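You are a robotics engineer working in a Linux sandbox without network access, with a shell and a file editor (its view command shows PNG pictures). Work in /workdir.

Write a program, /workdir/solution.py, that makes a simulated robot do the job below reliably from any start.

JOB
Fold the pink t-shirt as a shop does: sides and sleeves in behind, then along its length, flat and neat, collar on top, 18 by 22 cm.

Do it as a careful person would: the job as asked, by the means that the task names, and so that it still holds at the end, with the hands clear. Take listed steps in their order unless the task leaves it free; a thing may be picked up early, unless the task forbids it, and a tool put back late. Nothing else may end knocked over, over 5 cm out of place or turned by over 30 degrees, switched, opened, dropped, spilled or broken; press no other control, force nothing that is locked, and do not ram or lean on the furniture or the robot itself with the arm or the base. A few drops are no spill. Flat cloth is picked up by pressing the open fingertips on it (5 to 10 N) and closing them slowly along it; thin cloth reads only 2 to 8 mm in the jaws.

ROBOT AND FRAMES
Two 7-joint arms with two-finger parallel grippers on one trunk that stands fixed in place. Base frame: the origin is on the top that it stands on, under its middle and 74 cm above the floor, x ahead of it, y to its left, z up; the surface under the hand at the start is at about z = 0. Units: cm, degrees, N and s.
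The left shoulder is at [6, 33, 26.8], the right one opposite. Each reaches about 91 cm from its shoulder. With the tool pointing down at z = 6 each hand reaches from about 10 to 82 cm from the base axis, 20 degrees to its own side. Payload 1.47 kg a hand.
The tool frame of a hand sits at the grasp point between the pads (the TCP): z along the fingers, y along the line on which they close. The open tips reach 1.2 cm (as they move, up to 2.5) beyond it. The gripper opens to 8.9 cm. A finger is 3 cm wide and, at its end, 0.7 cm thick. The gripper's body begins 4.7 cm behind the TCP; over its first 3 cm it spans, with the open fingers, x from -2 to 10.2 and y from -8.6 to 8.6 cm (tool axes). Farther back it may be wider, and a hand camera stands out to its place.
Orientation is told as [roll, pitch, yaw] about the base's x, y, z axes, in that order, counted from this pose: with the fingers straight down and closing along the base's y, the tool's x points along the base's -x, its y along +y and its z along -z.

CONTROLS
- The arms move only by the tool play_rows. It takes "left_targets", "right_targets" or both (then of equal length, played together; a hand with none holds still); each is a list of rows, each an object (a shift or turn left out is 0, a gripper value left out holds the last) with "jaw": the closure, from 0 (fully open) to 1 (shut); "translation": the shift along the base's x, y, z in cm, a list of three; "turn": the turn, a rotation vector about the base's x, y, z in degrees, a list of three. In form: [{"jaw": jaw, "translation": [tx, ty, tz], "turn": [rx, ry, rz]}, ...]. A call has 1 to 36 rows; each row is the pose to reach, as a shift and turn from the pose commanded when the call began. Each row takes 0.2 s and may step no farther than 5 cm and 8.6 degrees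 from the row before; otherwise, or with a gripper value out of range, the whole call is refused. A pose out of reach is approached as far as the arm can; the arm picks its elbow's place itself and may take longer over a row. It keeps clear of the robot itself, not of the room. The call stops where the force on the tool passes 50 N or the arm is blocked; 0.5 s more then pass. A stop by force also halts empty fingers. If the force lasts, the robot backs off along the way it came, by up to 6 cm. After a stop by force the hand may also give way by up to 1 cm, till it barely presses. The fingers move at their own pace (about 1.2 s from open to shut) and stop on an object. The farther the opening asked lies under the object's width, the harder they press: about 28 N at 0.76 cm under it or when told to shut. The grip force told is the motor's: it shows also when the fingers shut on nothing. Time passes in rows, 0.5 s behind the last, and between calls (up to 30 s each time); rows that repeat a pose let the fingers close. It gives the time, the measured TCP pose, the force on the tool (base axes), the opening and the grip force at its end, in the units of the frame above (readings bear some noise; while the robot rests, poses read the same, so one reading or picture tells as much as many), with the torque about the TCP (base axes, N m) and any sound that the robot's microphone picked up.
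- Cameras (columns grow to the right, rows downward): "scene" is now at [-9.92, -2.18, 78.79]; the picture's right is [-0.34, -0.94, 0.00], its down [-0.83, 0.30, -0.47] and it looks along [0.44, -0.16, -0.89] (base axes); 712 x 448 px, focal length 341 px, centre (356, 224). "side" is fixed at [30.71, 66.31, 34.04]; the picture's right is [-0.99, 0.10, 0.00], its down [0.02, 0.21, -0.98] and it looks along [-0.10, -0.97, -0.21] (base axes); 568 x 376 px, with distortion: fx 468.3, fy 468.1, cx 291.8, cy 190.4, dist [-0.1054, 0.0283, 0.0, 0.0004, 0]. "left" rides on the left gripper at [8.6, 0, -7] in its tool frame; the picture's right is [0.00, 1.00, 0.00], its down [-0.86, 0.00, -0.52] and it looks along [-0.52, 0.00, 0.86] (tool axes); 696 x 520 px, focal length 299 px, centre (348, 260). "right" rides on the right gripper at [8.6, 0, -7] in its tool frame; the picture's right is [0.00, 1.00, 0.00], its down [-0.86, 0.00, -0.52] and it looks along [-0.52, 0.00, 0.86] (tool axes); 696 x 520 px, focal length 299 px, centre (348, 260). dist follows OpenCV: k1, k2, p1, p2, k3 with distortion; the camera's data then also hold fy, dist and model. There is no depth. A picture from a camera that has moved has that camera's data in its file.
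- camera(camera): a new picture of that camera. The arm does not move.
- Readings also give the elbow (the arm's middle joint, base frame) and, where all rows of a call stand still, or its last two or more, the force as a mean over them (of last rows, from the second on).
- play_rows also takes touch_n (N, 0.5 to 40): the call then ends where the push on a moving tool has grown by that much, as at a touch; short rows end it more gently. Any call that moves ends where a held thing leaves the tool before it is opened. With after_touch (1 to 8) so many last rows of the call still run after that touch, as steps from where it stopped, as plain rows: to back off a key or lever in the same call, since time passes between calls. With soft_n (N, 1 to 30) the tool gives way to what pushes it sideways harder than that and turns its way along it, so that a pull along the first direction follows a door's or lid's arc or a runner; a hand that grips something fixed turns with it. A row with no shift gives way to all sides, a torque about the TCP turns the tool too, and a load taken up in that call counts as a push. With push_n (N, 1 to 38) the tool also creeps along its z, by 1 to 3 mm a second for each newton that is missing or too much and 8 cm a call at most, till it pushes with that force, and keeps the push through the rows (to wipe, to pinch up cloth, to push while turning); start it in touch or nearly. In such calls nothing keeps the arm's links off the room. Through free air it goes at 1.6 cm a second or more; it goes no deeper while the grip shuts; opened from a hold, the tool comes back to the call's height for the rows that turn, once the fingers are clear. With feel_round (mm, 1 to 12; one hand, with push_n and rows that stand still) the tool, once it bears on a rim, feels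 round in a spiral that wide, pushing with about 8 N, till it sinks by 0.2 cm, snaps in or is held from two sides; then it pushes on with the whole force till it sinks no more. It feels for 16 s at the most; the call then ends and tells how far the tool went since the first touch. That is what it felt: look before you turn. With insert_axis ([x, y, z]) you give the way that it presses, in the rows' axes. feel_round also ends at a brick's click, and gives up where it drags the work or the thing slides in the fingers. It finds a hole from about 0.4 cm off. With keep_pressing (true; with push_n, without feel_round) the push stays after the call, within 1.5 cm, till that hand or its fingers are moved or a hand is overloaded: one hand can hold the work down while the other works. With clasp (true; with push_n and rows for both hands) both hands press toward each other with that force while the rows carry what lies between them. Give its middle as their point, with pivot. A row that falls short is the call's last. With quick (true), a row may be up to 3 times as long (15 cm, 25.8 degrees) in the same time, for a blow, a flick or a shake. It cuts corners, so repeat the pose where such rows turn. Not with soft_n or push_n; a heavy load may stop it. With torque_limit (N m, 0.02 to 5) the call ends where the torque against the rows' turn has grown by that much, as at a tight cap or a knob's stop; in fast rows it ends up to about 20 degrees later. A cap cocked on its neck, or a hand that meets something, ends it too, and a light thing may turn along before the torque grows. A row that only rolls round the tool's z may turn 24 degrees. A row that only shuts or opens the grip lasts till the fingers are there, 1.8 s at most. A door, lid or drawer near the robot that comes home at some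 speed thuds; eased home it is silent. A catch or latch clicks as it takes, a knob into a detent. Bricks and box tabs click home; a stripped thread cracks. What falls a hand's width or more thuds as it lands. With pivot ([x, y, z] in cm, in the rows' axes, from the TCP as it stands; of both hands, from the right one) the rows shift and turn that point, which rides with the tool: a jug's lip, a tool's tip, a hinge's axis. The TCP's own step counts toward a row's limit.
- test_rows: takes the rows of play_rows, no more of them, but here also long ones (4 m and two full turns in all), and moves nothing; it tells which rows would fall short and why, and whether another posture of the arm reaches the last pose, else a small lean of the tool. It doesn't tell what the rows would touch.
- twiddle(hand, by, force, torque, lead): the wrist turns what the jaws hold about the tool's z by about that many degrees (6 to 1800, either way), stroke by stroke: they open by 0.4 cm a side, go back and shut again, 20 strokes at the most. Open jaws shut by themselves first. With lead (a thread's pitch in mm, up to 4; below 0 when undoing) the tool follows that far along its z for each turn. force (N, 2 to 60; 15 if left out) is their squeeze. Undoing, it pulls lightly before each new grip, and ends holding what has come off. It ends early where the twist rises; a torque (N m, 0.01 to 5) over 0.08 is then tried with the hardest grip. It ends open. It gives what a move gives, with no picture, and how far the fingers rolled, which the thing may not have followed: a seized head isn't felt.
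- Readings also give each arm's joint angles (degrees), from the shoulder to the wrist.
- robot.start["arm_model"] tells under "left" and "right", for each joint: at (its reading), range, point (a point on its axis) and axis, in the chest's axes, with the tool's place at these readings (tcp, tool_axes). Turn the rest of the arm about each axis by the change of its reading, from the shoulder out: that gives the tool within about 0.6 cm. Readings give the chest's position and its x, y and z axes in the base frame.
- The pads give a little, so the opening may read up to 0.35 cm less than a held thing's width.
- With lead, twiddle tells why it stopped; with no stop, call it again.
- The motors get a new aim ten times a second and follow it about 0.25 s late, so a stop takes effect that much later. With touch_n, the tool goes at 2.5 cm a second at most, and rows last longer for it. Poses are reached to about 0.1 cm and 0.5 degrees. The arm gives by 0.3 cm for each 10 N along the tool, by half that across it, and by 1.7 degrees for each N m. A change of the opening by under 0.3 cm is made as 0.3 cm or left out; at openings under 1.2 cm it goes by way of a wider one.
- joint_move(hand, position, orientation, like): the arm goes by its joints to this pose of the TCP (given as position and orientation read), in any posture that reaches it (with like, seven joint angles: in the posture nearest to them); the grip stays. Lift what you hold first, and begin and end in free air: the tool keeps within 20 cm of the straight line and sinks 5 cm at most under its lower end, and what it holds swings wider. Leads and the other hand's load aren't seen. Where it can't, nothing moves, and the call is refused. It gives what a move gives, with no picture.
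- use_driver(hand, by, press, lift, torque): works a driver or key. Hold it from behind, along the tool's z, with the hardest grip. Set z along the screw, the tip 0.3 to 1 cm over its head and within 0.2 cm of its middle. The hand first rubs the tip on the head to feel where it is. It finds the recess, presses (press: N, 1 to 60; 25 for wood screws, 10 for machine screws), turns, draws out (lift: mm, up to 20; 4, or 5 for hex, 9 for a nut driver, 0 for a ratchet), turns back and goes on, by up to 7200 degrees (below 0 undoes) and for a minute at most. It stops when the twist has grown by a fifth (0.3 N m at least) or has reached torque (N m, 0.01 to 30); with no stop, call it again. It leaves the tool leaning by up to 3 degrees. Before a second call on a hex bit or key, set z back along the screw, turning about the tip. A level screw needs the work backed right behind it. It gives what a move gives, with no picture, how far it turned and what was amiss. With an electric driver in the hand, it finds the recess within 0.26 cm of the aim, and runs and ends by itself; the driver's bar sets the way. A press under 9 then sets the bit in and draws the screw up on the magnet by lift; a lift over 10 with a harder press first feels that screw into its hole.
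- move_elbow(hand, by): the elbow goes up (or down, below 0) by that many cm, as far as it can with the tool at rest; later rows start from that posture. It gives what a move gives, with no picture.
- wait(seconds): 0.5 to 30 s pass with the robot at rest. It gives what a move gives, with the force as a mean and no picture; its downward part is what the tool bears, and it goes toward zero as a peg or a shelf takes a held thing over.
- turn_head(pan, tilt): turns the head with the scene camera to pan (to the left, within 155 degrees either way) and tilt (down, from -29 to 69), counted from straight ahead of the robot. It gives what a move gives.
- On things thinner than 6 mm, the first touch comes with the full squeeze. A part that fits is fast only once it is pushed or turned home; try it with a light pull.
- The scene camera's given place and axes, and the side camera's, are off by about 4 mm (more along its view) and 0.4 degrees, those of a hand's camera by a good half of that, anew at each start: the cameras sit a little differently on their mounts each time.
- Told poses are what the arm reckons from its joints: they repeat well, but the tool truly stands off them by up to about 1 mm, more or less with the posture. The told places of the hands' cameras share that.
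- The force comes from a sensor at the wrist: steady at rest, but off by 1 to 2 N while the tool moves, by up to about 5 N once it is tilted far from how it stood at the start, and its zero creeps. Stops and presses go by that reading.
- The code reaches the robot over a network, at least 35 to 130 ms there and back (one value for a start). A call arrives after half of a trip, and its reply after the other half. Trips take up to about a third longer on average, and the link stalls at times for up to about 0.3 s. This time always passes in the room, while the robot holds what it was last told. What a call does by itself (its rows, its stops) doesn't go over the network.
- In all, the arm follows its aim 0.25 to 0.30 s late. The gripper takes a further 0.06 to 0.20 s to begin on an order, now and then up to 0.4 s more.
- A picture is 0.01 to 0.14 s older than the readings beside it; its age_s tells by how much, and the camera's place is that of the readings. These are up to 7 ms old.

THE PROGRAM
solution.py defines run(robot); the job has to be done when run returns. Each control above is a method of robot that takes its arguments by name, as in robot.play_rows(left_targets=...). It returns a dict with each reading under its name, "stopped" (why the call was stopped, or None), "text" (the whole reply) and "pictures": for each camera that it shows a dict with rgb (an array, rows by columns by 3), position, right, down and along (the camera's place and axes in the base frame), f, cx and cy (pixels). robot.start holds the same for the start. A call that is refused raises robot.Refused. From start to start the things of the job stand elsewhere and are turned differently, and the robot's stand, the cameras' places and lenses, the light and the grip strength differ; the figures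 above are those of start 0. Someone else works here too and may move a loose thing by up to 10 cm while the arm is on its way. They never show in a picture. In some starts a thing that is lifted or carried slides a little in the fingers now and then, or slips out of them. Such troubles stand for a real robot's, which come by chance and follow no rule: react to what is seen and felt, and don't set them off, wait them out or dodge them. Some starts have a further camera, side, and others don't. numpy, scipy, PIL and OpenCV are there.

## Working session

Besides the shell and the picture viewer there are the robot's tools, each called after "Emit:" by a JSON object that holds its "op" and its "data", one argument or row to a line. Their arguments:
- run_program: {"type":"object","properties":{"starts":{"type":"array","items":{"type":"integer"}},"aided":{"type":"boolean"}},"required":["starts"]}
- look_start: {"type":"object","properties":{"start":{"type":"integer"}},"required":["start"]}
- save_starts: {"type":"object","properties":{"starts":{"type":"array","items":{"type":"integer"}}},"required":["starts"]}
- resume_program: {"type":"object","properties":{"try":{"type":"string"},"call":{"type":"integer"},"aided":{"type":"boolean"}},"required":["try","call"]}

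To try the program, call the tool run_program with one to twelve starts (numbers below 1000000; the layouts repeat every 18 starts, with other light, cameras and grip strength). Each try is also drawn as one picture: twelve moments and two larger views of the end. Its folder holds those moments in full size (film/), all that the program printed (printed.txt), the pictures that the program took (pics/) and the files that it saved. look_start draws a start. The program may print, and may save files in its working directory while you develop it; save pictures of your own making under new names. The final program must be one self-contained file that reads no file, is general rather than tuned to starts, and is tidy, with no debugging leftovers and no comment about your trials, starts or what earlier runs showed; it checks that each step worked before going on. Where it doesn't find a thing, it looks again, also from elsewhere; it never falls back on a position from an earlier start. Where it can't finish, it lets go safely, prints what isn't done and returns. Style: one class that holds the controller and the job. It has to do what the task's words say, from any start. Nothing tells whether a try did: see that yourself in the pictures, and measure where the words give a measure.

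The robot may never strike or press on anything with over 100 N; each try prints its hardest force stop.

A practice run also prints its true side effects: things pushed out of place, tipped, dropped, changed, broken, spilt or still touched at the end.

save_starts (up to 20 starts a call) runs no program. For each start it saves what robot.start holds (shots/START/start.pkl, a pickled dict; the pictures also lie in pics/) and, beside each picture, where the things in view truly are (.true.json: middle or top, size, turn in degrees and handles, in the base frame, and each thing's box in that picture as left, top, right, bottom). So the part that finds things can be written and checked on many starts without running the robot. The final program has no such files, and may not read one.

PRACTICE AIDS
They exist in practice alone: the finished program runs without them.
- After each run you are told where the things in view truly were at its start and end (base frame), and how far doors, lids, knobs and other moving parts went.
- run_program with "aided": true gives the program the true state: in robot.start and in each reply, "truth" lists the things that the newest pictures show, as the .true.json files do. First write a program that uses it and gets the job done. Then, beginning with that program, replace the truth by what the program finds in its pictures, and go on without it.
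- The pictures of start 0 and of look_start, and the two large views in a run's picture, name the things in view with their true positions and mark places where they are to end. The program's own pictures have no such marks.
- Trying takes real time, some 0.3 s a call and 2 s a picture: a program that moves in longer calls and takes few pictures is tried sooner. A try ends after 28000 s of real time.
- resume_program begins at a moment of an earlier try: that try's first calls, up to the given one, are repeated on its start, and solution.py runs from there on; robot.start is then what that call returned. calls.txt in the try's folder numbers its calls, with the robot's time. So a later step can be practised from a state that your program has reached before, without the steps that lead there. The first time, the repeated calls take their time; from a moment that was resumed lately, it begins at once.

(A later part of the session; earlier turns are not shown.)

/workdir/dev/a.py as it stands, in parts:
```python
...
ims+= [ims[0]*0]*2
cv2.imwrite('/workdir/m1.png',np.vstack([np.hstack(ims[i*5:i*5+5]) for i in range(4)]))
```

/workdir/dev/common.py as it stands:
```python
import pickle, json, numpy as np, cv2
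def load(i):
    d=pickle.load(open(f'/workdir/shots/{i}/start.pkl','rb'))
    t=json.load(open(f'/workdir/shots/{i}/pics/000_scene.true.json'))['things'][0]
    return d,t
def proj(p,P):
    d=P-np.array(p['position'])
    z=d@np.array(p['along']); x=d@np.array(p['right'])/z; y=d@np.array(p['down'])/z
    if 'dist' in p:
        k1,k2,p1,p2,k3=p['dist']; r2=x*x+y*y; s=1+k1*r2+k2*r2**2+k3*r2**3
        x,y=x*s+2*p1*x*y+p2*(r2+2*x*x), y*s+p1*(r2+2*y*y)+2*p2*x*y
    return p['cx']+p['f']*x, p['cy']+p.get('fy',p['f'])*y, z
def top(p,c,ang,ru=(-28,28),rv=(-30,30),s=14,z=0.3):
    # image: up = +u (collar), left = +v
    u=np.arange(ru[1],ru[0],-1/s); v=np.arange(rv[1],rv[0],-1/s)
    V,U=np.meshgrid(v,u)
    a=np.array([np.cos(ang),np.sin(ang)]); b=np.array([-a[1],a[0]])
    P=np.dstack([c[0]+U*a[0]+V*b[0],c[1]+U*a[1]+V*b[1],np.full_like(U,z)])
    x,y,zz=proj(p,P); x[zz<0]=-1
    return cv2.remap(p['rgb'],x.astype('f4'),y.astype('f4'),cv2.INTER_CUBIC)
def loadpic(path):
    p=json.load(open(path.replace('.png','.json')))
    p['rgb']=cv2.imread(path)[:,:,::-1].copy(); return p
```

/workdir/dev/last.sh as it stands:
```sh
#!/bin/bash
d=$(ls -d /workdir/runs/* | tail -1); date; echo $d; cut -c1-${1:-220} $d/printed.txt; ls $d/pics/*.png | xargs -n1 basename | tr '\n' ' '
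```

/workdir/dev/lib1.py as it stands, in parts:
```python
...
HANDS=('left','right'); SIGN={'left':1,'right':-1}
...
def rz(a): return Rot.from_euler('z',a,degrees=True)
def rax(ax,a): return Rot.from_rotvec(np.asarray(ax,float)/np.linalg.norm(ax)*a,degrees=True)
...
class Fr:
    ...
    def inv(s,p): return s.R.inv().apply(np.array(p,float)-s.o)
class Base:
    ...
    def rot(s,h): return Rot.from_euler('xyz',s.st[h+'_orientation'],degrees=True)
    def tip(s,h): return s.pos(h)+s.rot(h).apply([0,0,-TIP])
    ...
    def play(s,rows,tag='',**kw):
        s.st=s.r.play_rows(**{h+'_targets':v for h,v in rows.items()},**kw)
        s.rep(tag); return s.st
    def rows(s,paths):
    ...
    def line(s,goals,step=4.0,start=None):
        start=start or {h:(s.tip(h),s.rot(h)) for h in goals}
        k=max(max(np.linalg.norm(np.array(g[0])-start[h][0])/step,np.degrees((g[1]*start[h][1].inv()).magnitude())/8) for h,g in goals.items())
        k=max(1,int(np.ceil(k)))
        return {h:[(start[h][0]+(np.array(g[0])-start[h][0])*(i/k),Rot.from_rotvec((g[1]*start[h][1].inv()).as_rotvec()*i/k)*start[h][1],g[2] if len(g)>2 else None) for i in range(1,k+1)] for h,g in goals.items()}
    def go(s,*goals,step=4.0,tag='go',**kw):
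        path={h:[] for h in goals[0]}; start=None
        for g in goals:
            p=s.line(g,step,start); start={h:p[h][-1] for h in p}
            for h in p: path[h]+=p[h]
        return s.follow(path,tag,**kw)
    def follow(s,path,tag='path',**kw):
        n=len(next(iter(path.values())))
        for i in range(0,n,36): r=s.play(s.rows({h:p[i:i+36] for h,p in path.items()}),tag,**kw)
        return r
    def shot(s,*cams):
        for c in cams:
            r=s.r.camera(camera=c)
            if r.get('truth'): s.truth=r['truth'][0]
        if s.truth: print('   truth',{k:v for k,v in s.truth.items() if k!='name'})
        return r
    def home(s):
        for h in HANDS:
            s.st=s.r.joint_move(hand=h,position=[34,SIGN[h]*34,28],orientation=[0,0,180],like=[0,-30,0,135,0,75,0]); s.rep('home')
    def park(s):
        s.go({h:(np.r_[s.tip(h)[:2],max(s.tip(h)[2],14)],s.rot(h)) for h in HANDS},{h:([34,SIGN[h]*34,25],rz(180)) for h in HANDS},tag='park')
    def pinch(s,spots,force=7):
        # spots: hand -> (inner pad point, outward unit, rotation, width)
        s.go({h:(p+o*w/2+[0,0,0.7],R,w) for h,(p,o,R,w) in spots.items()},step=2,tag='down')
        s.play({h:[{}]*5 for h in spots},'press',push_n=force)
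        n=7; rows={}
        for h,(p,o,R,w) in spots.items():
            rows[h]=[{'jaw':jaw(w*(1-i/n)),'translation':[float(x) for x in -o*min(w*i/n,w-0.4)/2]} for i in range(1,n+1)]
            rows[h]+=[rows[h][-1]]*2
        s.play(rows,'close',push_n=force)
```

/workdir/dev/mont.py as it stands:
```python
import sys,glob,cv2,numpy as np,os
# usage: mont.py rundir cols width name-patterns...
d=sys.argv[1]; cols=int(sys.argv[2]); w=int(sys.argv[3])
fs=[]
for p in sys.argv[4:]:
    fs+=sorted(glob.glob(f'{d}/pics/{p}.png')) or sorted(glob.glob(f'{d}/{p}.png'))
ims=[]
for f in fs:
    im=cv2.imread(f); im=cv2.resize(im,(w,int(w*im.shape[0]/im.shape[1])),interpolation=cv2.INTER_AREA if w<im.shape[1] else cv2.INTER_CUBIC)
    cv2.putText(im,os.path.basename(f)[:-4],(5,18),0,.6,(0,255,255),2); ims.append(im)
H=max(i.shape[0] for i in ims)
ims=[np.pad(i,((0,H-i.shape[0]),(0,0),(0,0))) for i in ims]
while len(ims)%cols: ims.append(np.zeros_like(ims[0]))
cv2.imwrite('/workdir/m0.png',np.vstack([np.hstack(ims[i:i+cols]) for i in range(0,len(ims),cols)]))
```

View /workdir/m0.png

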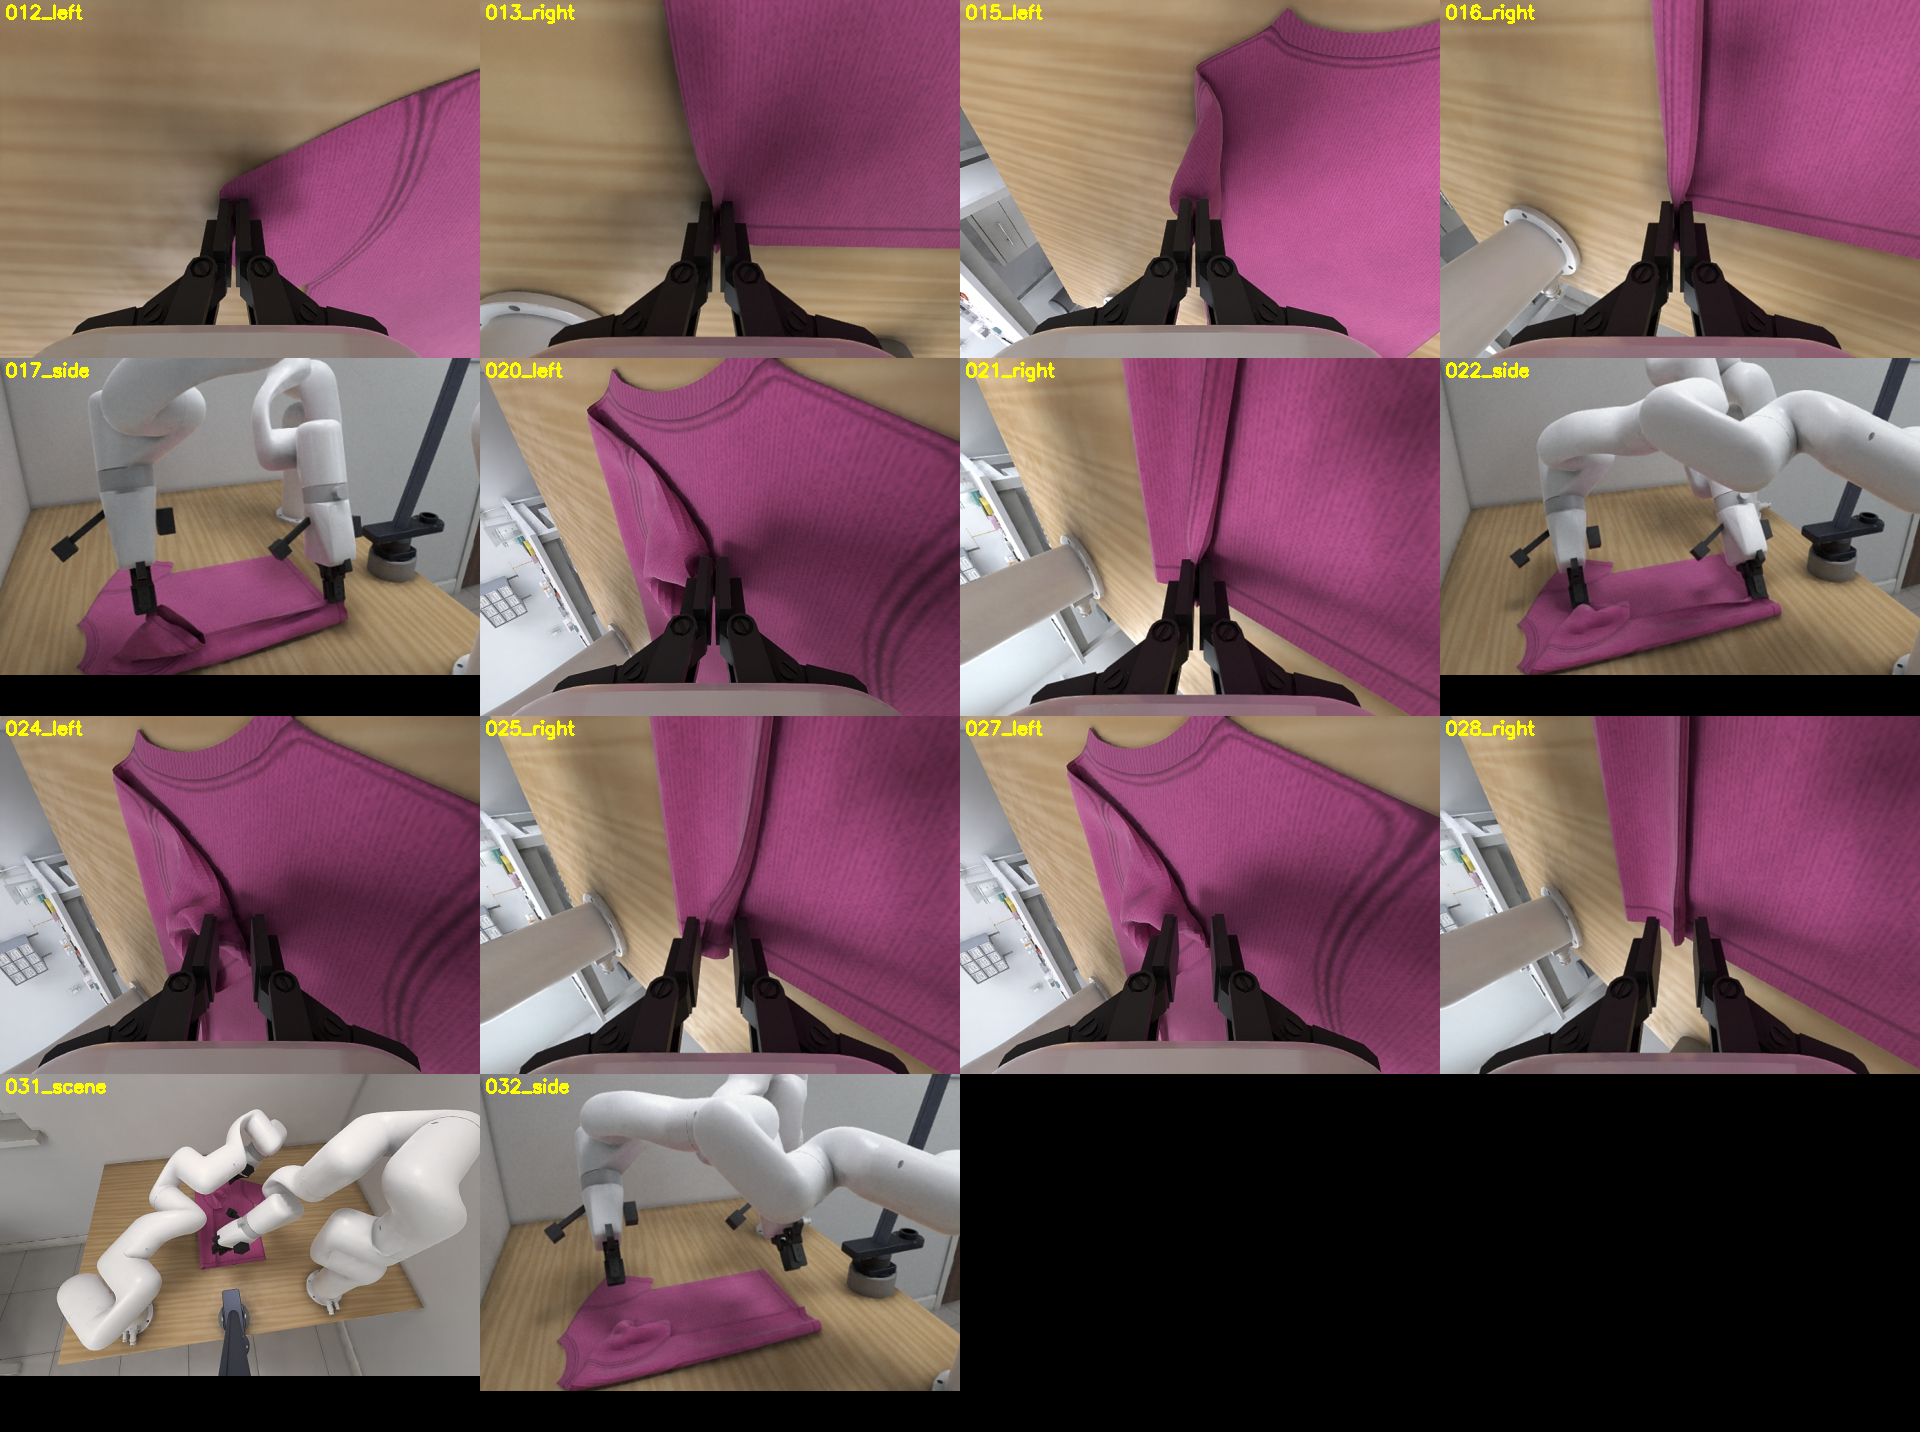

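```bash
cd /workdir; python3 - <<'E'
s=open('dev/lib1.py').read()
s=s.replace("rows[h]+=[rows[h][-1]]*2","pass")
s=s.replace("s.play({h:[{}]*5 for h in spots},'press',push_n=force)","s.play({h:[{}]*3 for h in spots},'press',push_n=force)")
s=s.replace("[0,0,0.7],R,w)","[0,0,0.55],R,w)")
open('dev/lib1.py','w').write(s)
E
cat > dev/e4.py <<'E'
def side(b,f,sg,hh,sh,wh,ws,zs,tilt=0):
    R=rz(f.ang+180); F=9.1
    out=f.v*sg
    hem=(f(2.0,sg*(16.85-wh)),out,R,wh)
    o=f.R.apply([-0.5,sg*0.866,0]); sl=(f(30.3,sg*23.3)-o*(ws+0.6),o,rz(sg*30)*R,ws)
    spots={hh:hem,sh:sl}
    b.go({h:(p+o*w/2+[0,0,12],r,w) for h,(p,o,r,w) in spots.items()},{h:(p+o*w/2+[0,0,4],r,w) for h,(p,o,r,w) in spots.items()},tag='hover')
    b.shot('left','right')
    b.pinch(spots)
    b.shot('left','right')
    path={}; N=14; dirs={}
    for h,(p,o,r,w) in spots.items():
        u,v,_=f.inv(p); rad=abs(v)-F; path[h]=[]
        ridge=np.cross(o,[0,0,1])
        for i in range(1,N+1):
            s=i/N; ph=np.pi*s
            q=f(u,sg*(F+rad*np.cos(ph)),0.3+0.72*rad*np.sin(ph)+1.2*s)
            rr=rz(sg*(-60*s if h==sh else 0))*r
            path[h].append((q,rr))
        dirs[h]=o-2*(o@f.v)*f.v
    b.follow(path,'arc'); b.shot('left','right','side')
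    e={h:p[-1] for h,p in path.items()}
    b.follow({h:[(e[h][0],e[h][1],5.0)] for h in e},'open'); b.shot('left','right')
    b.go({h:(e[h][0]*[1,1,0]+dirs[h]*1+[0,0,zs],e[h][1]) for h in e},{h:(e[h][0]*[1,1,0]+dirs[h]*(7 if h==sh else 6)+[0,0,zs],e[h][1]) for h in e},step=1.0,tag='sweep'); b.shot('left','right')
    b.go({h:(b.tip(h)+[0,0,10],b.rot(h)) for h in e}); b.shot('left','right')
    b.park(); b.shot('scene','side','left','right')
def frame(t):
    oc=np.array(t['own_corners'])[:,:2]; h=(oc[0]+oc[1])/2; n=np.array(t['neck'][:2])
    return Fr(h,np.degrees(np.arctan2(*(n-h)[::-1])))
def run(robot):
    b=Base(robot); f=frame(b.truth)
    b.home()
    side(b,f,1,'right','left',2.6,3.0,1.0)
    side(b,f,-1,'left','right',2.0,2.2,1.2)
E
cat dev/lib1.py dev/e4.py > solution.py
```

```text
(no output)
```

Emit:
{"op": "run_program", "data": {
  "starts": [10],
  "aided": true
}}

```text
start 10: the program ran to its end; ended at 61 s after 54 calls; force stops 0; side effects: none; picture: runs/007_start10/film.png
truly, at the start (base frame, cm): pink t-shirt middle [42.1, 2.0, 0.2], its own corners (two of the hem, then the upper outer ends) [[19.2, -14.9, 0.2], [18.8, 18.4, 0.2], [53.3, 27.4, 0.3], [53.8, -23.0, 0.2]], the middle of its top edge [62.4, 2.3, 0.2], 100% lying open
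truly, at the end (base frame, cm): pink t-shirt middle [41.7, 1.5, 0.7], its own corners (two of the hem, then the upper outer ends) [[18.7, -2.3, 1.3], [19.1, 3.2, 1.7], [51.8, -5.6, 1.4], [52.1, 9.3, 2.0]], the middle of its top edge [62.1, 2.1, 0.2], 50% lying open
  4.92  1.27] [-0.1, 0.0, -149.6] F [0.9, -2.6, 1.3] gap 0.31 g 25.9 q [18, 39, 26, 99, -22, 47, 24]
   truth {'centre': [41.8, 1.5, 0.7], 'corners': [[63.6, 7.8, 0.2], [18.6, 9.7, 0.2], [19.2, -7.8, 1.1], [61.8, -5.6, 0.9]], 'top_z': 3.6, 'own_corners': [[18.6, -2.2, 0.8], [19.2, 2.3, 1.7], [51.8, -5.2, 1.6], [53.7, 7.2, 1.8]], 'lies_open': 0.49, 'neck': [62.1, 2.3, 0.2]}
[open] t=53.2 real=284 stop=None
    l [21.09 -1.51  1.52] [-0.2, 0.0, -179.3] F [0.1, 0.1, -0.2] gap 4.97 g 0.1 q [0, 11, 64, 147, -21, 29, 83]
    r [50.67  4.68  1.38] [0.2, -0.4, -149.0] F [0.1, 0.0, -0.2] gap 4.99 g 0.1 q [18, 39, 26, 99, -22, 48, 23]
   truth {'centre': [41.8, 1.3, 0.7], 'corners': [[63.7, 7.5, 0.2], [18.7, 9.8, 0.2], [19.1, -8.1, 0.6], [61.8, -6.0, 0.8]], 'top_z': 3.5, 'own_corners': [[18.7, -2.3, 1.3], [19.3, 2.4, 1.7], [51.8, -5.6, 1.4], [54.0, 6.6, 2.1]], 'lies_open': 0.5, 'neck': [62.1, 2.0, 0.2]}
[sweep] t=55.6 real=298 stop=None
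    l [20.98  4.39  1.18] [0.3, -0.1, -179.3] F [0.2, 0.0, 0.1] gap 4.97 g 0.1 q [-4, -9, 70, 159, 20, 25, 49]
    r [47.11 10.88  1.21] [-0.1, -0.1, -149.1] F [0.0, 0.1, -0.2] gap 4.99 g 0.1 q [26, 42, 26, 94, -22, 49, 30]
   truth {'centre': [41.7, 1.5, 0.7], 'corners': [[63.6, 7.6, 0.2], [18.7, 9.8, 0.2], [19.1, -8.1, 0.6], [61.8, -5.9, 0.8]], 'top_z': 2.8, 'own_corners': [[18.7, -2.3, 1.3], [20.4, 7.6, 1.1], [51.8, -5.6, 1.4], [52.1, 9.3, 1.8]], 'lies_open': 0.5, 'neck': [62.1, 2.1, 0.2]}
[go] t=57.1 real=306 stop=None
    l [20.9   4.4  11.21] [0.2, 0.0, -179.3] F [0.3, -0.2, 0.1] gap 4.97 g 0.1 q [12, -32, 50, 153, 31, 53, 39]
    r [47.05 10.82 11.14] [-0.2, 0.0, -149.1] F [-0.2, -0.2, -0.3] gap 4.99 g 0.1 q [23, 34, 30, 91, -19, 60, 27]
   truth {'centre': [41.7, 1.5, 0.7], 'corners': [[63.6, 7.6, 0.2], [18.7, 9.8, 0.2], [19.1, -8.1, 0.5], [61.8, -5.9, 0.8]], 'top_z': 2.8, 'own_corners': [[18.7, -2.3, 1.3], [19.1, 3.2, 1.7], [51.8, -5.6, 1.4], [52.1, 9.3, 2.0]], 'lies_open': 0.5, 'neck': [62.1, 2.1, 0.2]}
[park] t=60.8 real=311 stop=None
    l [34.09 34.03 25.01] [-0.2, 0.1, -179.9] F [0.0, 0.0, 0.0] gap 4.97 g 0.0 q [-4, -40, 1, 143, 1, 76, -3]
    r [ 33.99 -33.98  25.07] [0.0, 0.2, 179.9] F [0.1, -0.1, -0.2] gap 4.99 g 0.1 q [-7, -40, 4, 143, 2, 76, -5]
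   truth {'centre': [41.7, 1.5, 0.7], 'corners': [[63.6, 7.6, 0.2], [18.7, 9.8, 0.2], [19.1, -8.1, 0.5], [61.8, -5.9, 0.8]], 'top_z': 2.8, 'own_corners': [[18.7, -2.3, 1.3], [19.1, 3.2, 1.7], [51.8, -5.6, 1.4], [52.1, 9.3, 2.0]], 'lies_open': 0.5, 'neck': [62.1, 2.1, 0.2]}
```

```bash
/workdir/dev/last.sh | grep -v truth
```

```text
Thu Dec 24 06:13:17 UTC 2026
/workdir/runs/007_start10
[home] t=3.8 real=2 stop=None
    l [34.04 34.01 25.56] [0.1, 0.2, -179.7] F [0.0, 0.3, 0.0] gap 8.89 g 0.0 q [-1, -40, -1, 143, 0, 77, -1]
    r [ 35.62 -16.36  31.17] [-0.1, 0.1, 0.1] F [-0.1, -0.1, -0.1] gap 8.89 g 0.0 q [63, -30, -25, 124, -12, 84, -138]
[home] t=7.3 real=3 stop=None
    l [34.05 34.   25.55] [0.1, 0.2, -179.8] F [-0.2, 0.1, 0.0] gap 8.89 g 0.1 q [-1, -40, -1, 142, 0, 77, -2]
    r [ 33.99 -34.    25.58] [-0.1, 0.0, -179.9] F [0.2, 0.0, -0.1] gap 8.89 g 0.0 q [-1, -40, -1, 142, -1, 77, -1]
[hover] t=11.3 real=6 stop=None
    l [50.03 23.59  3.95] [-0.2, -0.5, -149.5] F [0.2, 0.5, 0.1] gap 2.96 g 0.0 q [0, 12, 12, 132, -4, 36, 46]
    r [20.76 17.34  3.95] [0.2, 0.0, -179.6] F [0.2, -0.3, 0.0] gap 2.65 g 0.1 q [32, 32, 45, 114, -31, 47, 94]
[down] t=12.6 real=9 stop=None
    l [50.11 23.63  0.61] [0.1, 0.0, -149.5] F [0.0, 0.3, 0.2] gap 2.96 g 0.0 q [0, 17, 11, 133, -6, 30, 47]
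    r [20.83 17.29  0.57] [0.1, 0.0, -179.1] F [-0.3, 0.0, -0.1] gap 2.65 g 0.0 q [34, 36, 42, 114, -35, 43, 96]
[press] t=13.9 real=16 stop=None
    l [50.25 23.6   0.22] [0.1, 0.3, -149.1] F [-1.5, 0.6, 9.6] gap 2.99 g 0.9 q [1, 18, 11, 133, -7, 30, 48]
    r [20.87 17.41  0.21] [-0.1, 0.1, -179.1] F [-0.2, -1.4, 7.3] gap 2.68 g 0.5 q [35, 36, 41, 114, -35, 43, 96]
[close] t=20.8 real=64 stop=None
    l [50.9  22.58  0.23] [0.0, 0.3, -149.3] F [-1.2, 0.6, 6.2] gap 0.57 g 3.7 q [2, 19, 11, 131, -7, 30, 49]
    r [20.9  16.43  0.2 ] [-0.3, 0.2, -179.0] F [-0.1, -0.2, 7.3] gap 0.36 g 8.0 q [34, 35, 42, 116, -35, 41, 96]
[arc] t=24.5 real=104 stop=None
    l [50.95  0.08  1.24] [0.1, 0.3, 150.8] F [0.1, 0.2, 2.0] gap 0.36 g 27.6 q [15, 34, 23, 107, -19, 42, 19]
    r [20.9   5.49  1.16] [0.2, -0.5, -179.5] F [0.2, 0.4, 0.7] gap 0.36 g 8.0 q [17, 17, 49, 140, -24, 32, 86]
[open] t=26.3 real=121 stop=None
    l [51.09  0.21  1.39] [0.2, -0.3, 150.8] F [0.1, 0.1, 0.1] gap 4.97 g 0.1 q [15, 34, 23, 106, -18, 44, 19]
    r [20.94  5.74  1.5 ] [0.0, 0.2, -179.2] F [0.1, 0.2, 0.1] gap 4.99 g 0.1 q [18, 16, 50, 140, -24, 32, 86]
[sweep] t=28.9 real=135 stop=None
    l [47.77 -5.9   0.97] [-0.5, 0.0, 150.8] F [0.1, 0.0, 0.2] gap 4.97 g 0.0 q [23, 36, 23, 103, -20, 45, 27]
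    r [21.03 -0.28  0.99] [0.0, 0.2, -179.2] F [0.0, 0.0, 0.0] gap 4.99 g 0.1 q [5, 6, 59, 152, -13, 26, 74]
[go] t=30.6 real=143 stop=None
    l [47.74 -5.94 11.07] [-0.3, 0.0, 150.8] F [-0.1, 0.1, -0.1] gap 4.97 g 0.2 q [21, 27, 26, 100, -14, 57, 23]
    r [21.03 -0.32 10.99] [-0.1, 0.2, -179.1] F [0.0, 0.0, -0.2] gap 4.99 g 0.2 q [11, -22, 54, 147, 23, 49, 46]
[park] t=34.0 real=146 stop=None
    l [33.98 34.01 24.95] [0.2, -0.2, 180.0] F [-0.1, -0.1, 0.1] gap 4.97 g 0.1 q [-5, -40, 2, 143, 2, 76, -4]
    r [ 34.02 -34.01  25.04] [0.1, 0.0, -180.0] F [0.2, 0.3, 0.0] gap 4.99 g 0.1 q [-2, -40, 0, 143, 0, 76, -2]
[hover] t=38.3 real=150 stop=None
    l [ 21.1  -14.1    3.99] [0.0, 0.0, -179.4] F [-0.1, 0.2, 0.1] gap 1.95 g 0.0 q [22, 30, 52, 121, -34, 45, 96]
    r [ 50.39 -19.6    3.94] [0.2, 0.1, 151.0] F [0.0, 0.0, -0.2] gap 2.21 g 0.1 q [1, 15, 16, 129, -7, 37, 51]
[down] t=39.6 real=153 stop=None
    l [ 21.31 -14.01   0.56] [0.0, 0.1, -179.5] F [0.3, 0.4, -0.3] gap 1.95 g 0.0 q [26, 34, 47, 121, -38, 42, 99]
    r [ 50.47 -19.78   0.58] [-0.3, -0.1, 150.4] F [-0.1, -0.1, -0.1] gap 2.21 g 0.1 q [1, 19, 15, 130, -9, 32, 52]
[press] t=40.9 real=159 stop=None
    l [ 21.31 -14.12   0.22] [0.0, 0.1, -179.4] F [0.4, 1.6, 8.3] gap 2.0 g 0.6 q [26, 34, 47, 121, -38, 41, 99]
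    r [ 50.58 -19.68   0.24] [-0.3, 0.2, 150.4] F [-1.2, -1.2, 9.1] gap 2.21 g 1.1 q [2, 20, 14, 130, -9, 31, 53]
[close] t=47.7 real=202 stop=None
    l [ 21.31 -13.46   0.16] [0.2, 0.2, -179.5] F [-0.4, 0.1, 7.9] gap 0.13 g 0.1 q [26, 33, 47, 122, -38, 40, 99]
    r [ 51.06 -18.91   0.24] [-0.2, 0.1, 150.5] F [-0.9, -1.3, 7.0] gap 0.36 g 27.8 q [2, 21, 14, 128, -10, 32, 54]
[arc] t=51.4 real=270 stop=None
    l [20.98 -1.34  1.13] [-0.2, -0.1, -179.0] F [0.1, 0.1, -0.1] gap 0.0 g 22.4 q [1, 12, 62, 148, -22, 29, 84]
    r [50.47  4.92  1.27] [-0.1, 0.0, -149.6] F [0.9, -2.6, 1.3] gap 0.31 g 25.9 q [18, 39, 26, 99, -22, 47, 24]
[open] t=53.2 real=284 stop=None
    l [21.09 -1.51  1.52] [-0.2, 0.0, -179.3] F [0.1, 0.1, -0.2] gap 4.97 g 0.1 q [0, 11, 64, 147, -21, 29, 83]
    r [50.67  4.68  1.38] [0.2, -0.4, -149.0] F [0.1, 0.0, -0.2] gap 4.99 g 0.1 q [18, 39, 26, 99, -22, 48, 23]
[sweep] t=55.6 real=298 stop=None
    l [20.98  4.39  1.18] [0.3, -0.1, -179.3] F [0.2, 0.0, 0.1] gap 4.97 g 0.1 q [-4, -9, 70, 159, 20, 25, 49]
    r [47.11 10.88  1.21] [-0.1, -0.1, -149.1] F [0.0, 0.1, -0.2] gap 4.99 g 0.1 q [26, 42, 26, 94, -22, 49, 30]
[go] t=57.1 real=306 stop=None
    l [20.9   4.4  11.21] [0.2, 0.0, -179.3] F [0.3, -0.2, 0.1] gap 4.97 g 0.1 q [12, -32, 50, 153, 31, 53, 39]
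    r [47.05 10.82 11.14] [-0.2, 0.0, -149.1] F [-0.2, -0.2, -0.3] gap 4.99 g 0.1 q [23, 34, 30, 91, -19, 60, 27]
[park] t=60.8 real=311 stop=None
    l [34.09 34.03 25.01] [-0.2, 0.1, -179.9] F [0.0, 0.0, 0.0] gap 4.97 g 0.0 q [-4, -40, 1, 143, 1, 76, -3]
    r [ 33.99 -33.98  25.07] [0.0, 0.2, 179.9] F [0.1, -0.1, -0.2] gap 4.99 g 0.1 q [-7, -40, 4, 143, 2, 76, -5]
000_left.png 000_right.png 000_scene.png 000_side.png 005_left.png 006_right.png 012_left.png 013_right.png 015_left.png 016_right.png 017_side.png 020_left.png 021_right.png 023_left.png 024_right.png 026_left.png 027_right.png 030_scene.png 031_side.png 032_left.png 033_right.png 035_left.png 036_right.png 042_left.png 043_right.png 045_left.png 046_right.png 047_side.png 050_left.png 051_right.png 053_left.png 054_right.png 056_left.png 057_right.png 060_scene.png 061_side.png 062_left.png 063_right.png 
```

```bash
cd /workdir; python3 dev/mont.py runs/007_start10 5 390 '01[2-6]*' '02*' '031*' '04[2-6]*' '05*' '061*' '060*'
```

```text
(no output)
```

View /workdir/m0.png

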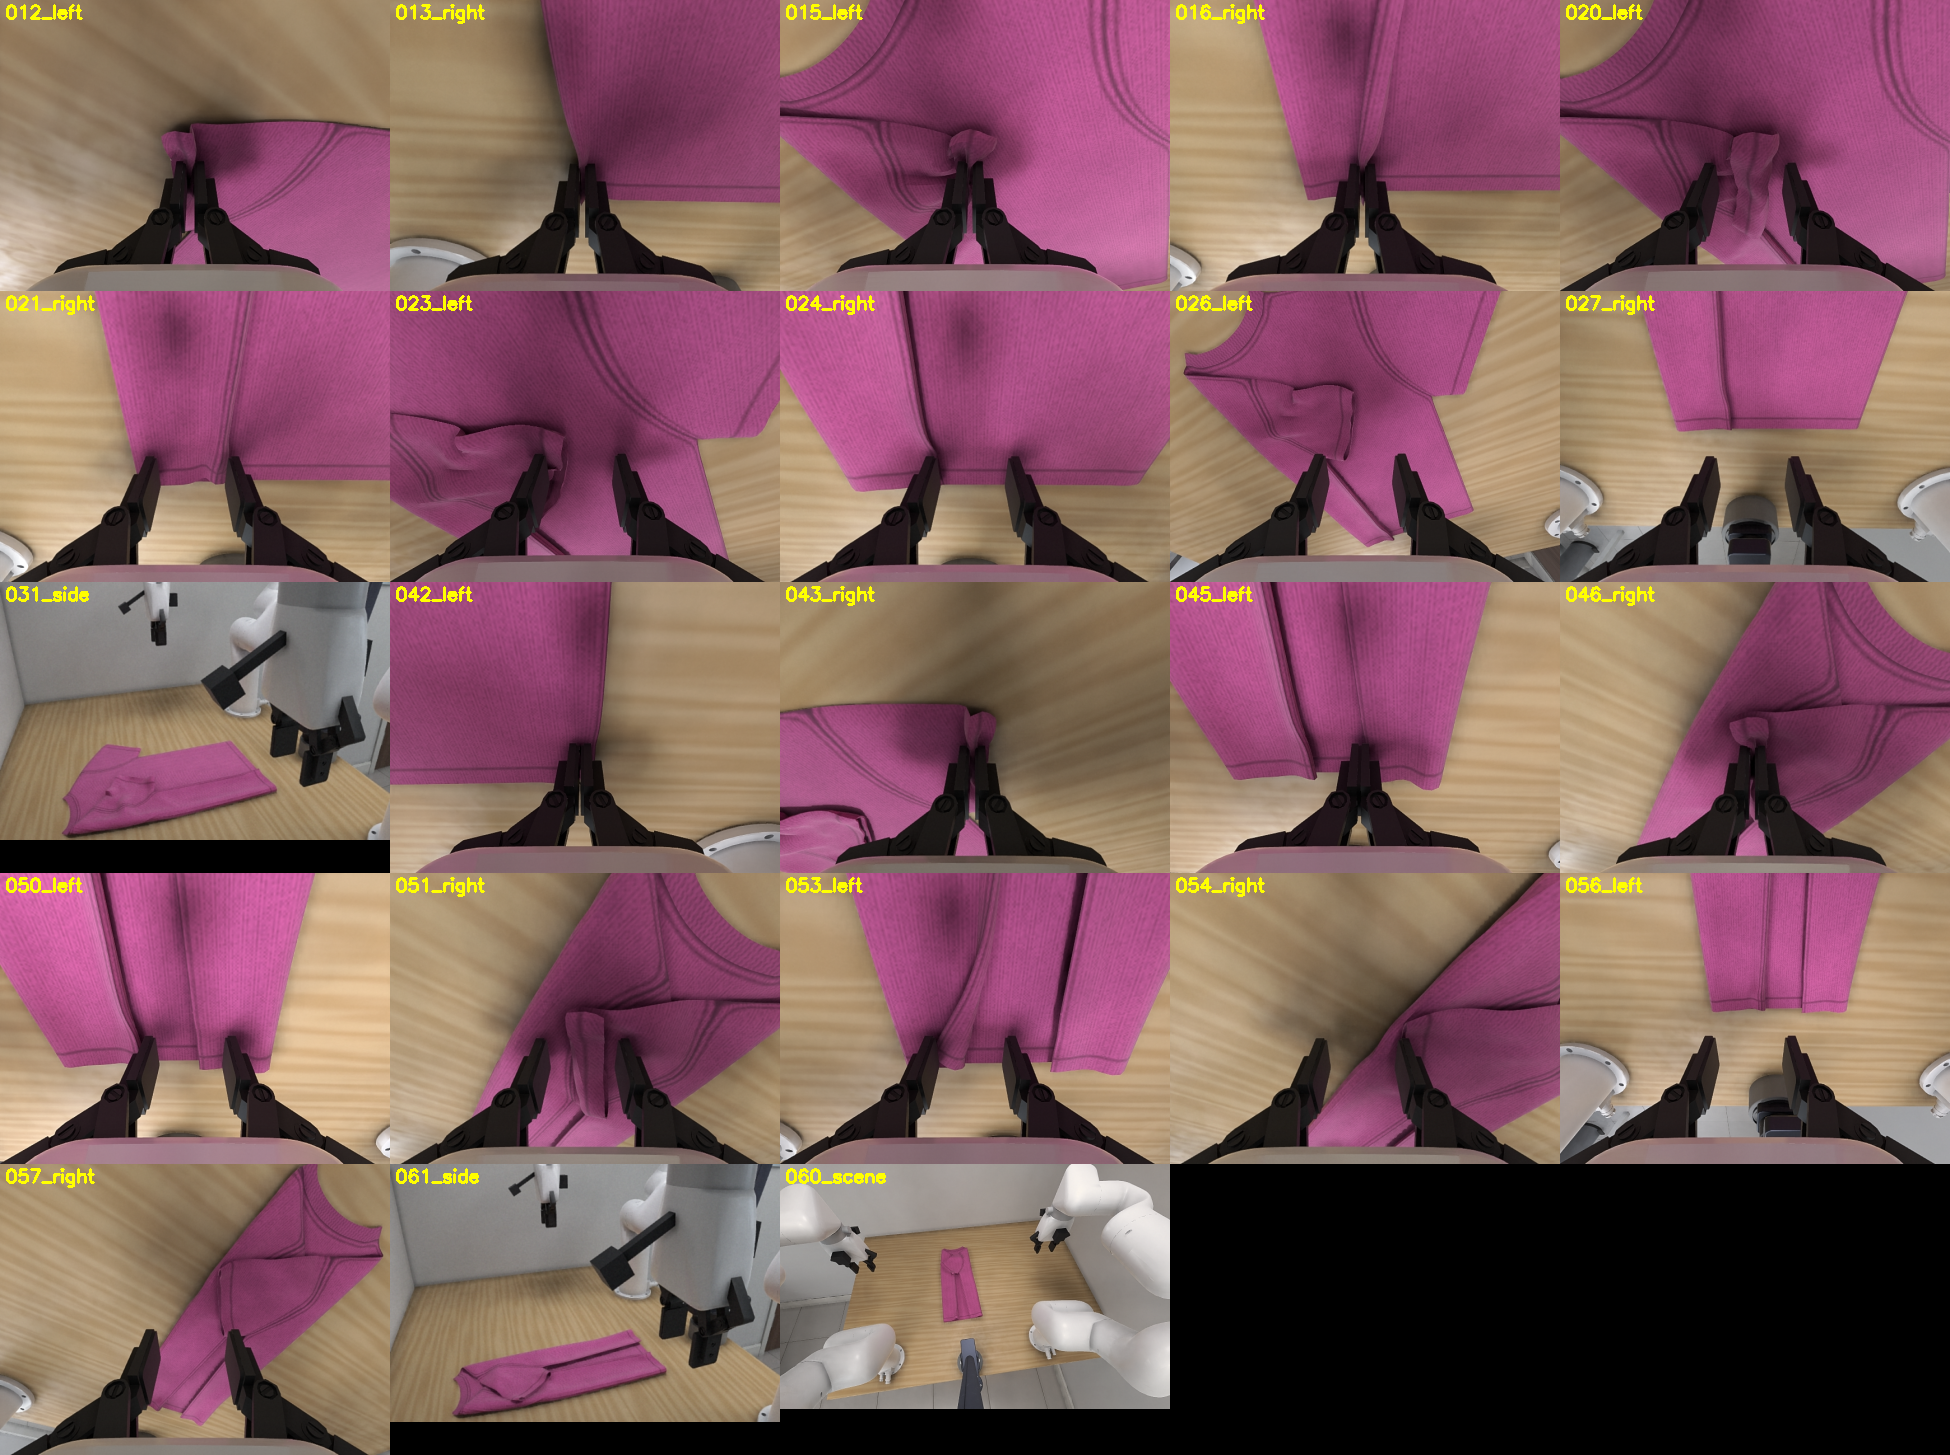

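```bash
cd /workdir; cat > dev/tv.py <<'E'
import sys,glob,os; sys.path.insert(0,'/workdir/dev')
from common import *
# tv.py rundir ox oy ang umax z names...
d=sys.argv[1]; ox,oy,ang,um,z=map(float,sys.argv[2:7]); ims=[]; s=14 if um>35 else 20
for n in sys.argv[7:]:
  for f in sorted(glob.glob(f'{d}/pics/{n}.png')):
    p=loadpic(f); im=top(p,(ox,oy),np.radians(ang),(-4,um),(-14,14),s=s,z=z)[:,:,::-1].copy()
    for u in range(0,int(um),5): y=int((um-u)*s); cv2.line(im,(0,y),(10,y),(255,255,255)); cv2.putText(im,str(u),(12,y+4),0,.4,(255,255,255))
    for v in (-9,0,9):
        for y in range(0,im.shape[0],14): cv2.line(im,((14-v)*s,y),((14-v)*s,y+3),(255,255,0))
    cv2.putText(im,os.path.basename(f)[:-4],(40,18),0,.6,(0,255,255),2); ims.append(im)
cv2.imwrite('/workdir/m1.png',np.hstack(ims))
E
python3 dev/tv.py runs/007_start10 19 1.75 0.7 48 0.8 '030*' '032*' '060*' '062*' '063*'; tail -5 runs/007_start10/calls.txt
```

```text
50 60.8 s play_rows
51 61.0 s camera
52 61.1 s camera
53 61.2 s camera
54 61.4 s camera
```

View /workdir/m1.png

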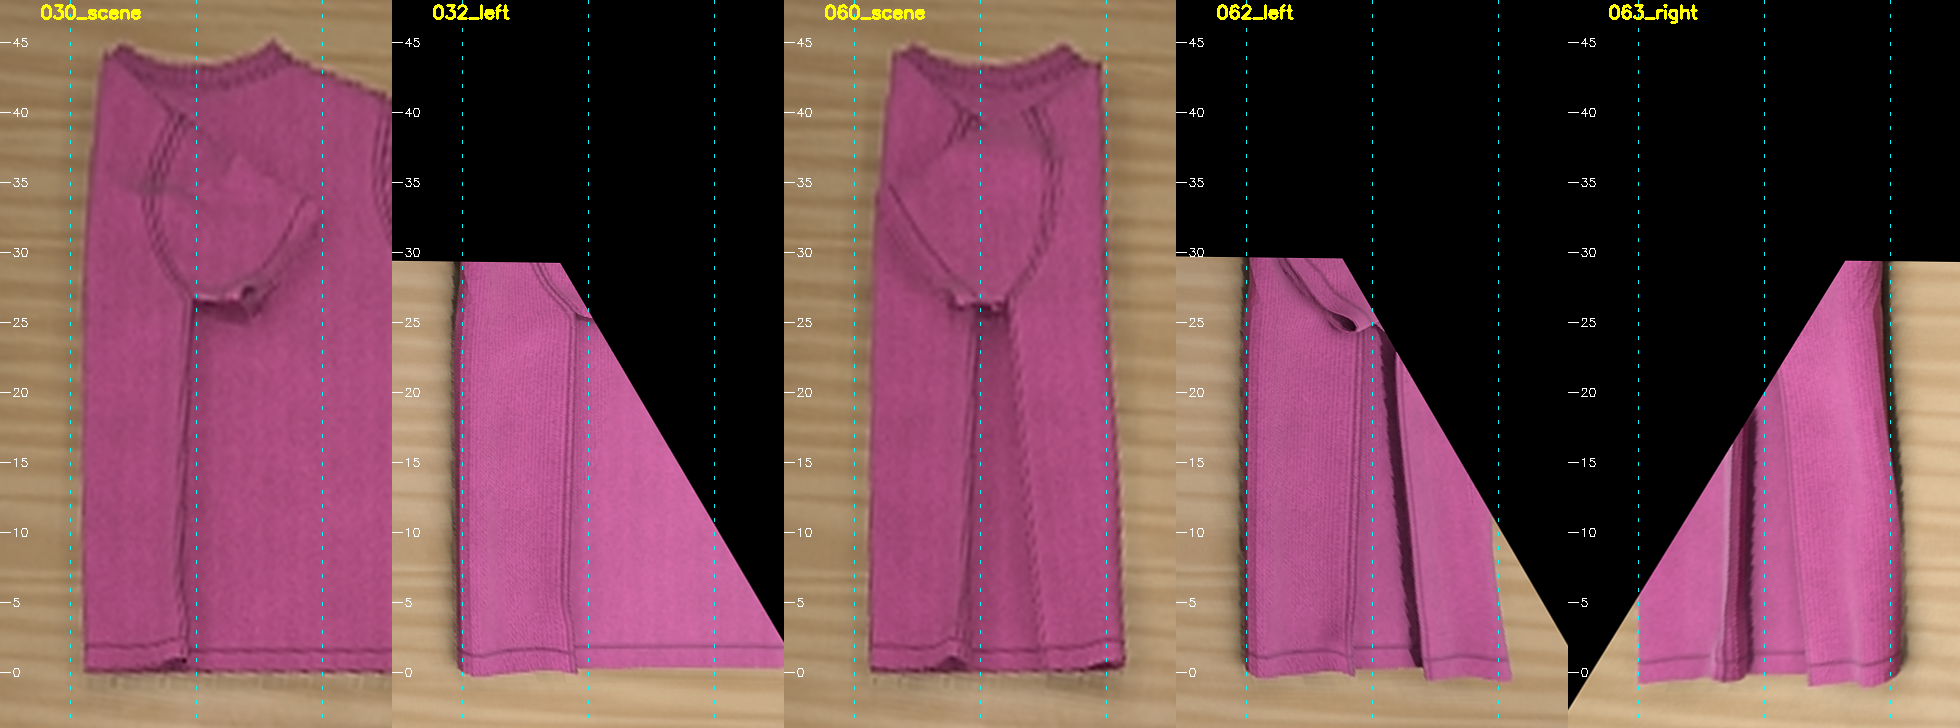

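```bash
cd /workdir; cat > dev/e5.py <<'E'
def run(robot):
    b=Base(robot); f=Fr((19,1.75+0.3),0.7)
    w=2.6; ug=39.8; lean=6
    spots={h:(f(ug,SIGN[h]*6.3-(0.3 if h=='right' else 0)),f.u,rax(f.u,-SIGN[h]*lean)*rz(f.ang-90*SIGN[h]),w) for h in HANDS}
    b.go({h:(p+o*w/2+[0,SIGN[h]*3,12],r,w) for h,(p,o,r,w) in spots.items()},{h:(p+o*w/2+[0,0,4],r,w) for h,(p,o,r,w) in spots.items()},tag='hover')
    b.shot('left','right','side')
    spots={h:(p+[0,0,0.7],o,r,w) for h,(p,o,r,w) in spots.items()}
    b.pinch(spots)
    b.shot('left','right','side')
    N=24; path={}; ue=4.6; c=(ug+ue)/2; rad=(ug-ue)/2
    for h,(p,o,r,w) in spots.items():
        u,v,_=f.inv(p); path[h]=[]
        for i in range(1,N+1):
            s=i/N; ph=np.pi*s
            path[h].append((f(c+rad*np.cos(ph),v,0.6+0.7*rad*np.sin(ph)+1.6*s),rax(f.v,-15*s)*r))
    for k in range(0,N,6):
        b.follow({h:p[k:k+6] for h,p in path.items()},'arc'); b.shot('side')
    b.shot('left','right')
    e={h:p[-1] for h,p in path.items()}
    b.follow({h:[(e[h][0]+[0,0,0.4],e[h][1],5.0)] for h in e},'open'); b.shot('left','right','side')
    b.go({h:(e[h][0]*[1,1,0]-f.u*1+[0,0,2.0],spots[h][2]) for h in e},{h:(e[h][0]*[1,1,0]-f.u*8+[0,0,2.0],spots[h][2]) for h in e},step=1.0,tag='sweep'); b.shot('left','right','side')
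    b.go({h:(b.tip(h)+[3,SIGN[h]*3,10],b.rot(h)) for h in e}); b.shot('left','right')
    b.park(); b.shot('scene','side')
    b.go({'left':(f(2,0,14),rz(180))}); b.shot('left')
E
cat dev/lib1.py dev/e5.py > solution.py
```

```text
(no output)
```

Emit:
{"op": "resume_program", "data": {
  "try": "007_start10",
  "call": 50,
  "aided": true
}}

```text
start 10: the program ran to its end; ended at 97 s after 36 calls; force stops 0; side effects: none; picture: runs/008_start10/film.png
truly, at the start (base frame, cm): pink t-shirt middle [42.1, 2.0, 0.2], its own corners (two of the hem, then the upper outer ends) [[19.2, -14.9, 0.2], [18.8, 18.4, 0.2], [53.3, 27.4, 0.3], [53.8, -23.0, 0.2]], the middle of its top edge [62.4, 2.3, 0.2], 100% lying open
truly, at the end (base frame, cm): pink t-shirt middle [27.6, -1.8, 1.2], its own corners (two of the hem, then the upper outer ends) [[16.1, -1.6, 1.0], [17.6, 3.8, 1.5], [27.5, -10.3, 2.0], [26.2, 4.2, 1.0]], the middle of its top edge [16.5, -3.9, 1.4], 29% lying open
F [0.2, 0.0, -0.4] gap 4.97 g 0.0 q [10, -15, 59, 168, 5, 9, 152]
   truth {'centre': [30.8, 1.2, 1.3], 'corners': [[39.4, 10.4, 1.2], [19.1, 9.6, 0.2], [19.4, -8.1, 0.4], [40.3, -6.3, 1.7]], 'top_z': 5.6, 'own_corners': [[19.0, -2.2, 1.3], [19.5, 3.0, 1.7], [30.5, -6.0, 1.9], [30.0, 8.0, 1.0]], 'lies_open': 0.26, 'neck': [27.3, 1.8, 3.9]}
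[sweep] t=87.7 real=159 stop=None
    l [15.53  8.29  2.  ] [-0.1, -5.7, -89.4] F [0.1, 0.2, -0.2] gap 4.97 g 0.0 q [50, -21, 25, 174, 28, 22, 139]
    r [15.73 -4.58  1.98] [-0.4, -6.2, 90.9] F [0.5, 0.0, -0.4] gap 4.97 g 0.1 q [35, -15, 43, 167, 33, 21, 136]
   truth {'centre': [28.1, -0.3, 1.3], 'corners': [[18.4, 10.3, 0.2], [15.5, -7.4, 0.2], [36.3, -9.4, 1.8], [38.7, 7.1, 1.4]], 'top_z': 5.5, 'own_corners': [[16.2, -1.5, 1.3], [17.7, 3.6, 1.7], [26.5, -7.4, 1.9], [28.9, 6.7, 1.0]], 'lies_open': 0.26, 'neck': [20.1, 1.2, 4.1]}
[go] t=89.3 real=170 stop=None
    l [18.52 11.27 12.09] [-0.1, -6.0, -89.4] F [0.7, 0.3, 0.6] gap 4.97 g 0.0 q [44, -48, 15, 170, 18, 54, 135]
    r [18.69 -7.62 12.02] [-0.4, -6.4, 90.9] F [0.3, 0.0, -0.4] gap 4.97 g 0.0 q [34, -42, 29, 164, 29, 51, 129]
   truth {'centre': [27.6, -1.8, 1.2], 'corners': [[18.3, 10.2, 0.2], [17.7, -11.4, 1.2], [36.9, -9.6, 1.9], [37.2, 7.1, 2.1]], 'top_z': 3.4, 'own_corners': [[16.1, -1.6, 1.0], [17.6, 3.8, 1.5], [27.5, -10.3, 2.0], [26.2, 4.2, 1.0]], 'lies_open': 0.29, 'neck': [16.5, -3.9, 1.4]}
[park] t=93.0 real=176 stop=None
    l [34.   34.05 24.93] [-0.1, 0.2, -180.0] F [0.2, 0.2, 0.2] gap 4.97 g 0.1 q [47, -51, -35, 142, -27, 84, 26]
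    r [ 34.05 -33.99  24.97] [0.2, 0.5, 179.5] F [0.3, -0.3, -0.4] gap 4.97 g 0.1 q [34, -46, -26, 143, -19, 80, 19]
   truth {'centre': [27.6, -1.8, 1.2], 'corners': [[18.3, 10.2, 0.2], [17.7, -11.4, 1.3], [36.9, -9.6, 1.9], [37.2, 7.1, 2.1]], 'top_z': 3.4, 'own_corners': [[16.1, -1.6, 1.0], [17.6, 3.8, 1.5], [27.5, -10.3, 2.0], [26.2, 4.2, 1.0]], 'lies_open': 0.29, 'neck': [16.5, -3.9, 1.4]}
[go] t=96.7 real=179 stop=None
    l [21.12  2.09 14.09] [0.0, 0.2, -179.9] F [0.1, 0.2, 0.1] gap 4.97 g 0.1 q [69, -20, -4, 148, -2, 52, 66]
    r [ 34.03 -33.96  24.95] [0.2, 0.5, 180.0] F [0.0, -0.1, -0.6] gap 4.97 g 0.0 q [34, -46, -26, 143, -19, 80, 19]
   truth {'centre': [27.6, -1.8, 1.2], 'corners': [[18.3, 10.2, 0.2], [17.7, -11.4, 1.3], [36.9, -9.6, 1.9], [37.2, 7.1, 2.1]], 'top_z': 3.4, 'own_corners': [[16.1, -1.6, 1.0], [17.6, 3.8, 1.5], [27.5, -10.3, 2.0], [26.2, 4.2, 1.0]], 'lies_open': 0.29, 'neck': [16.5, -3.9, 1.4]}
```

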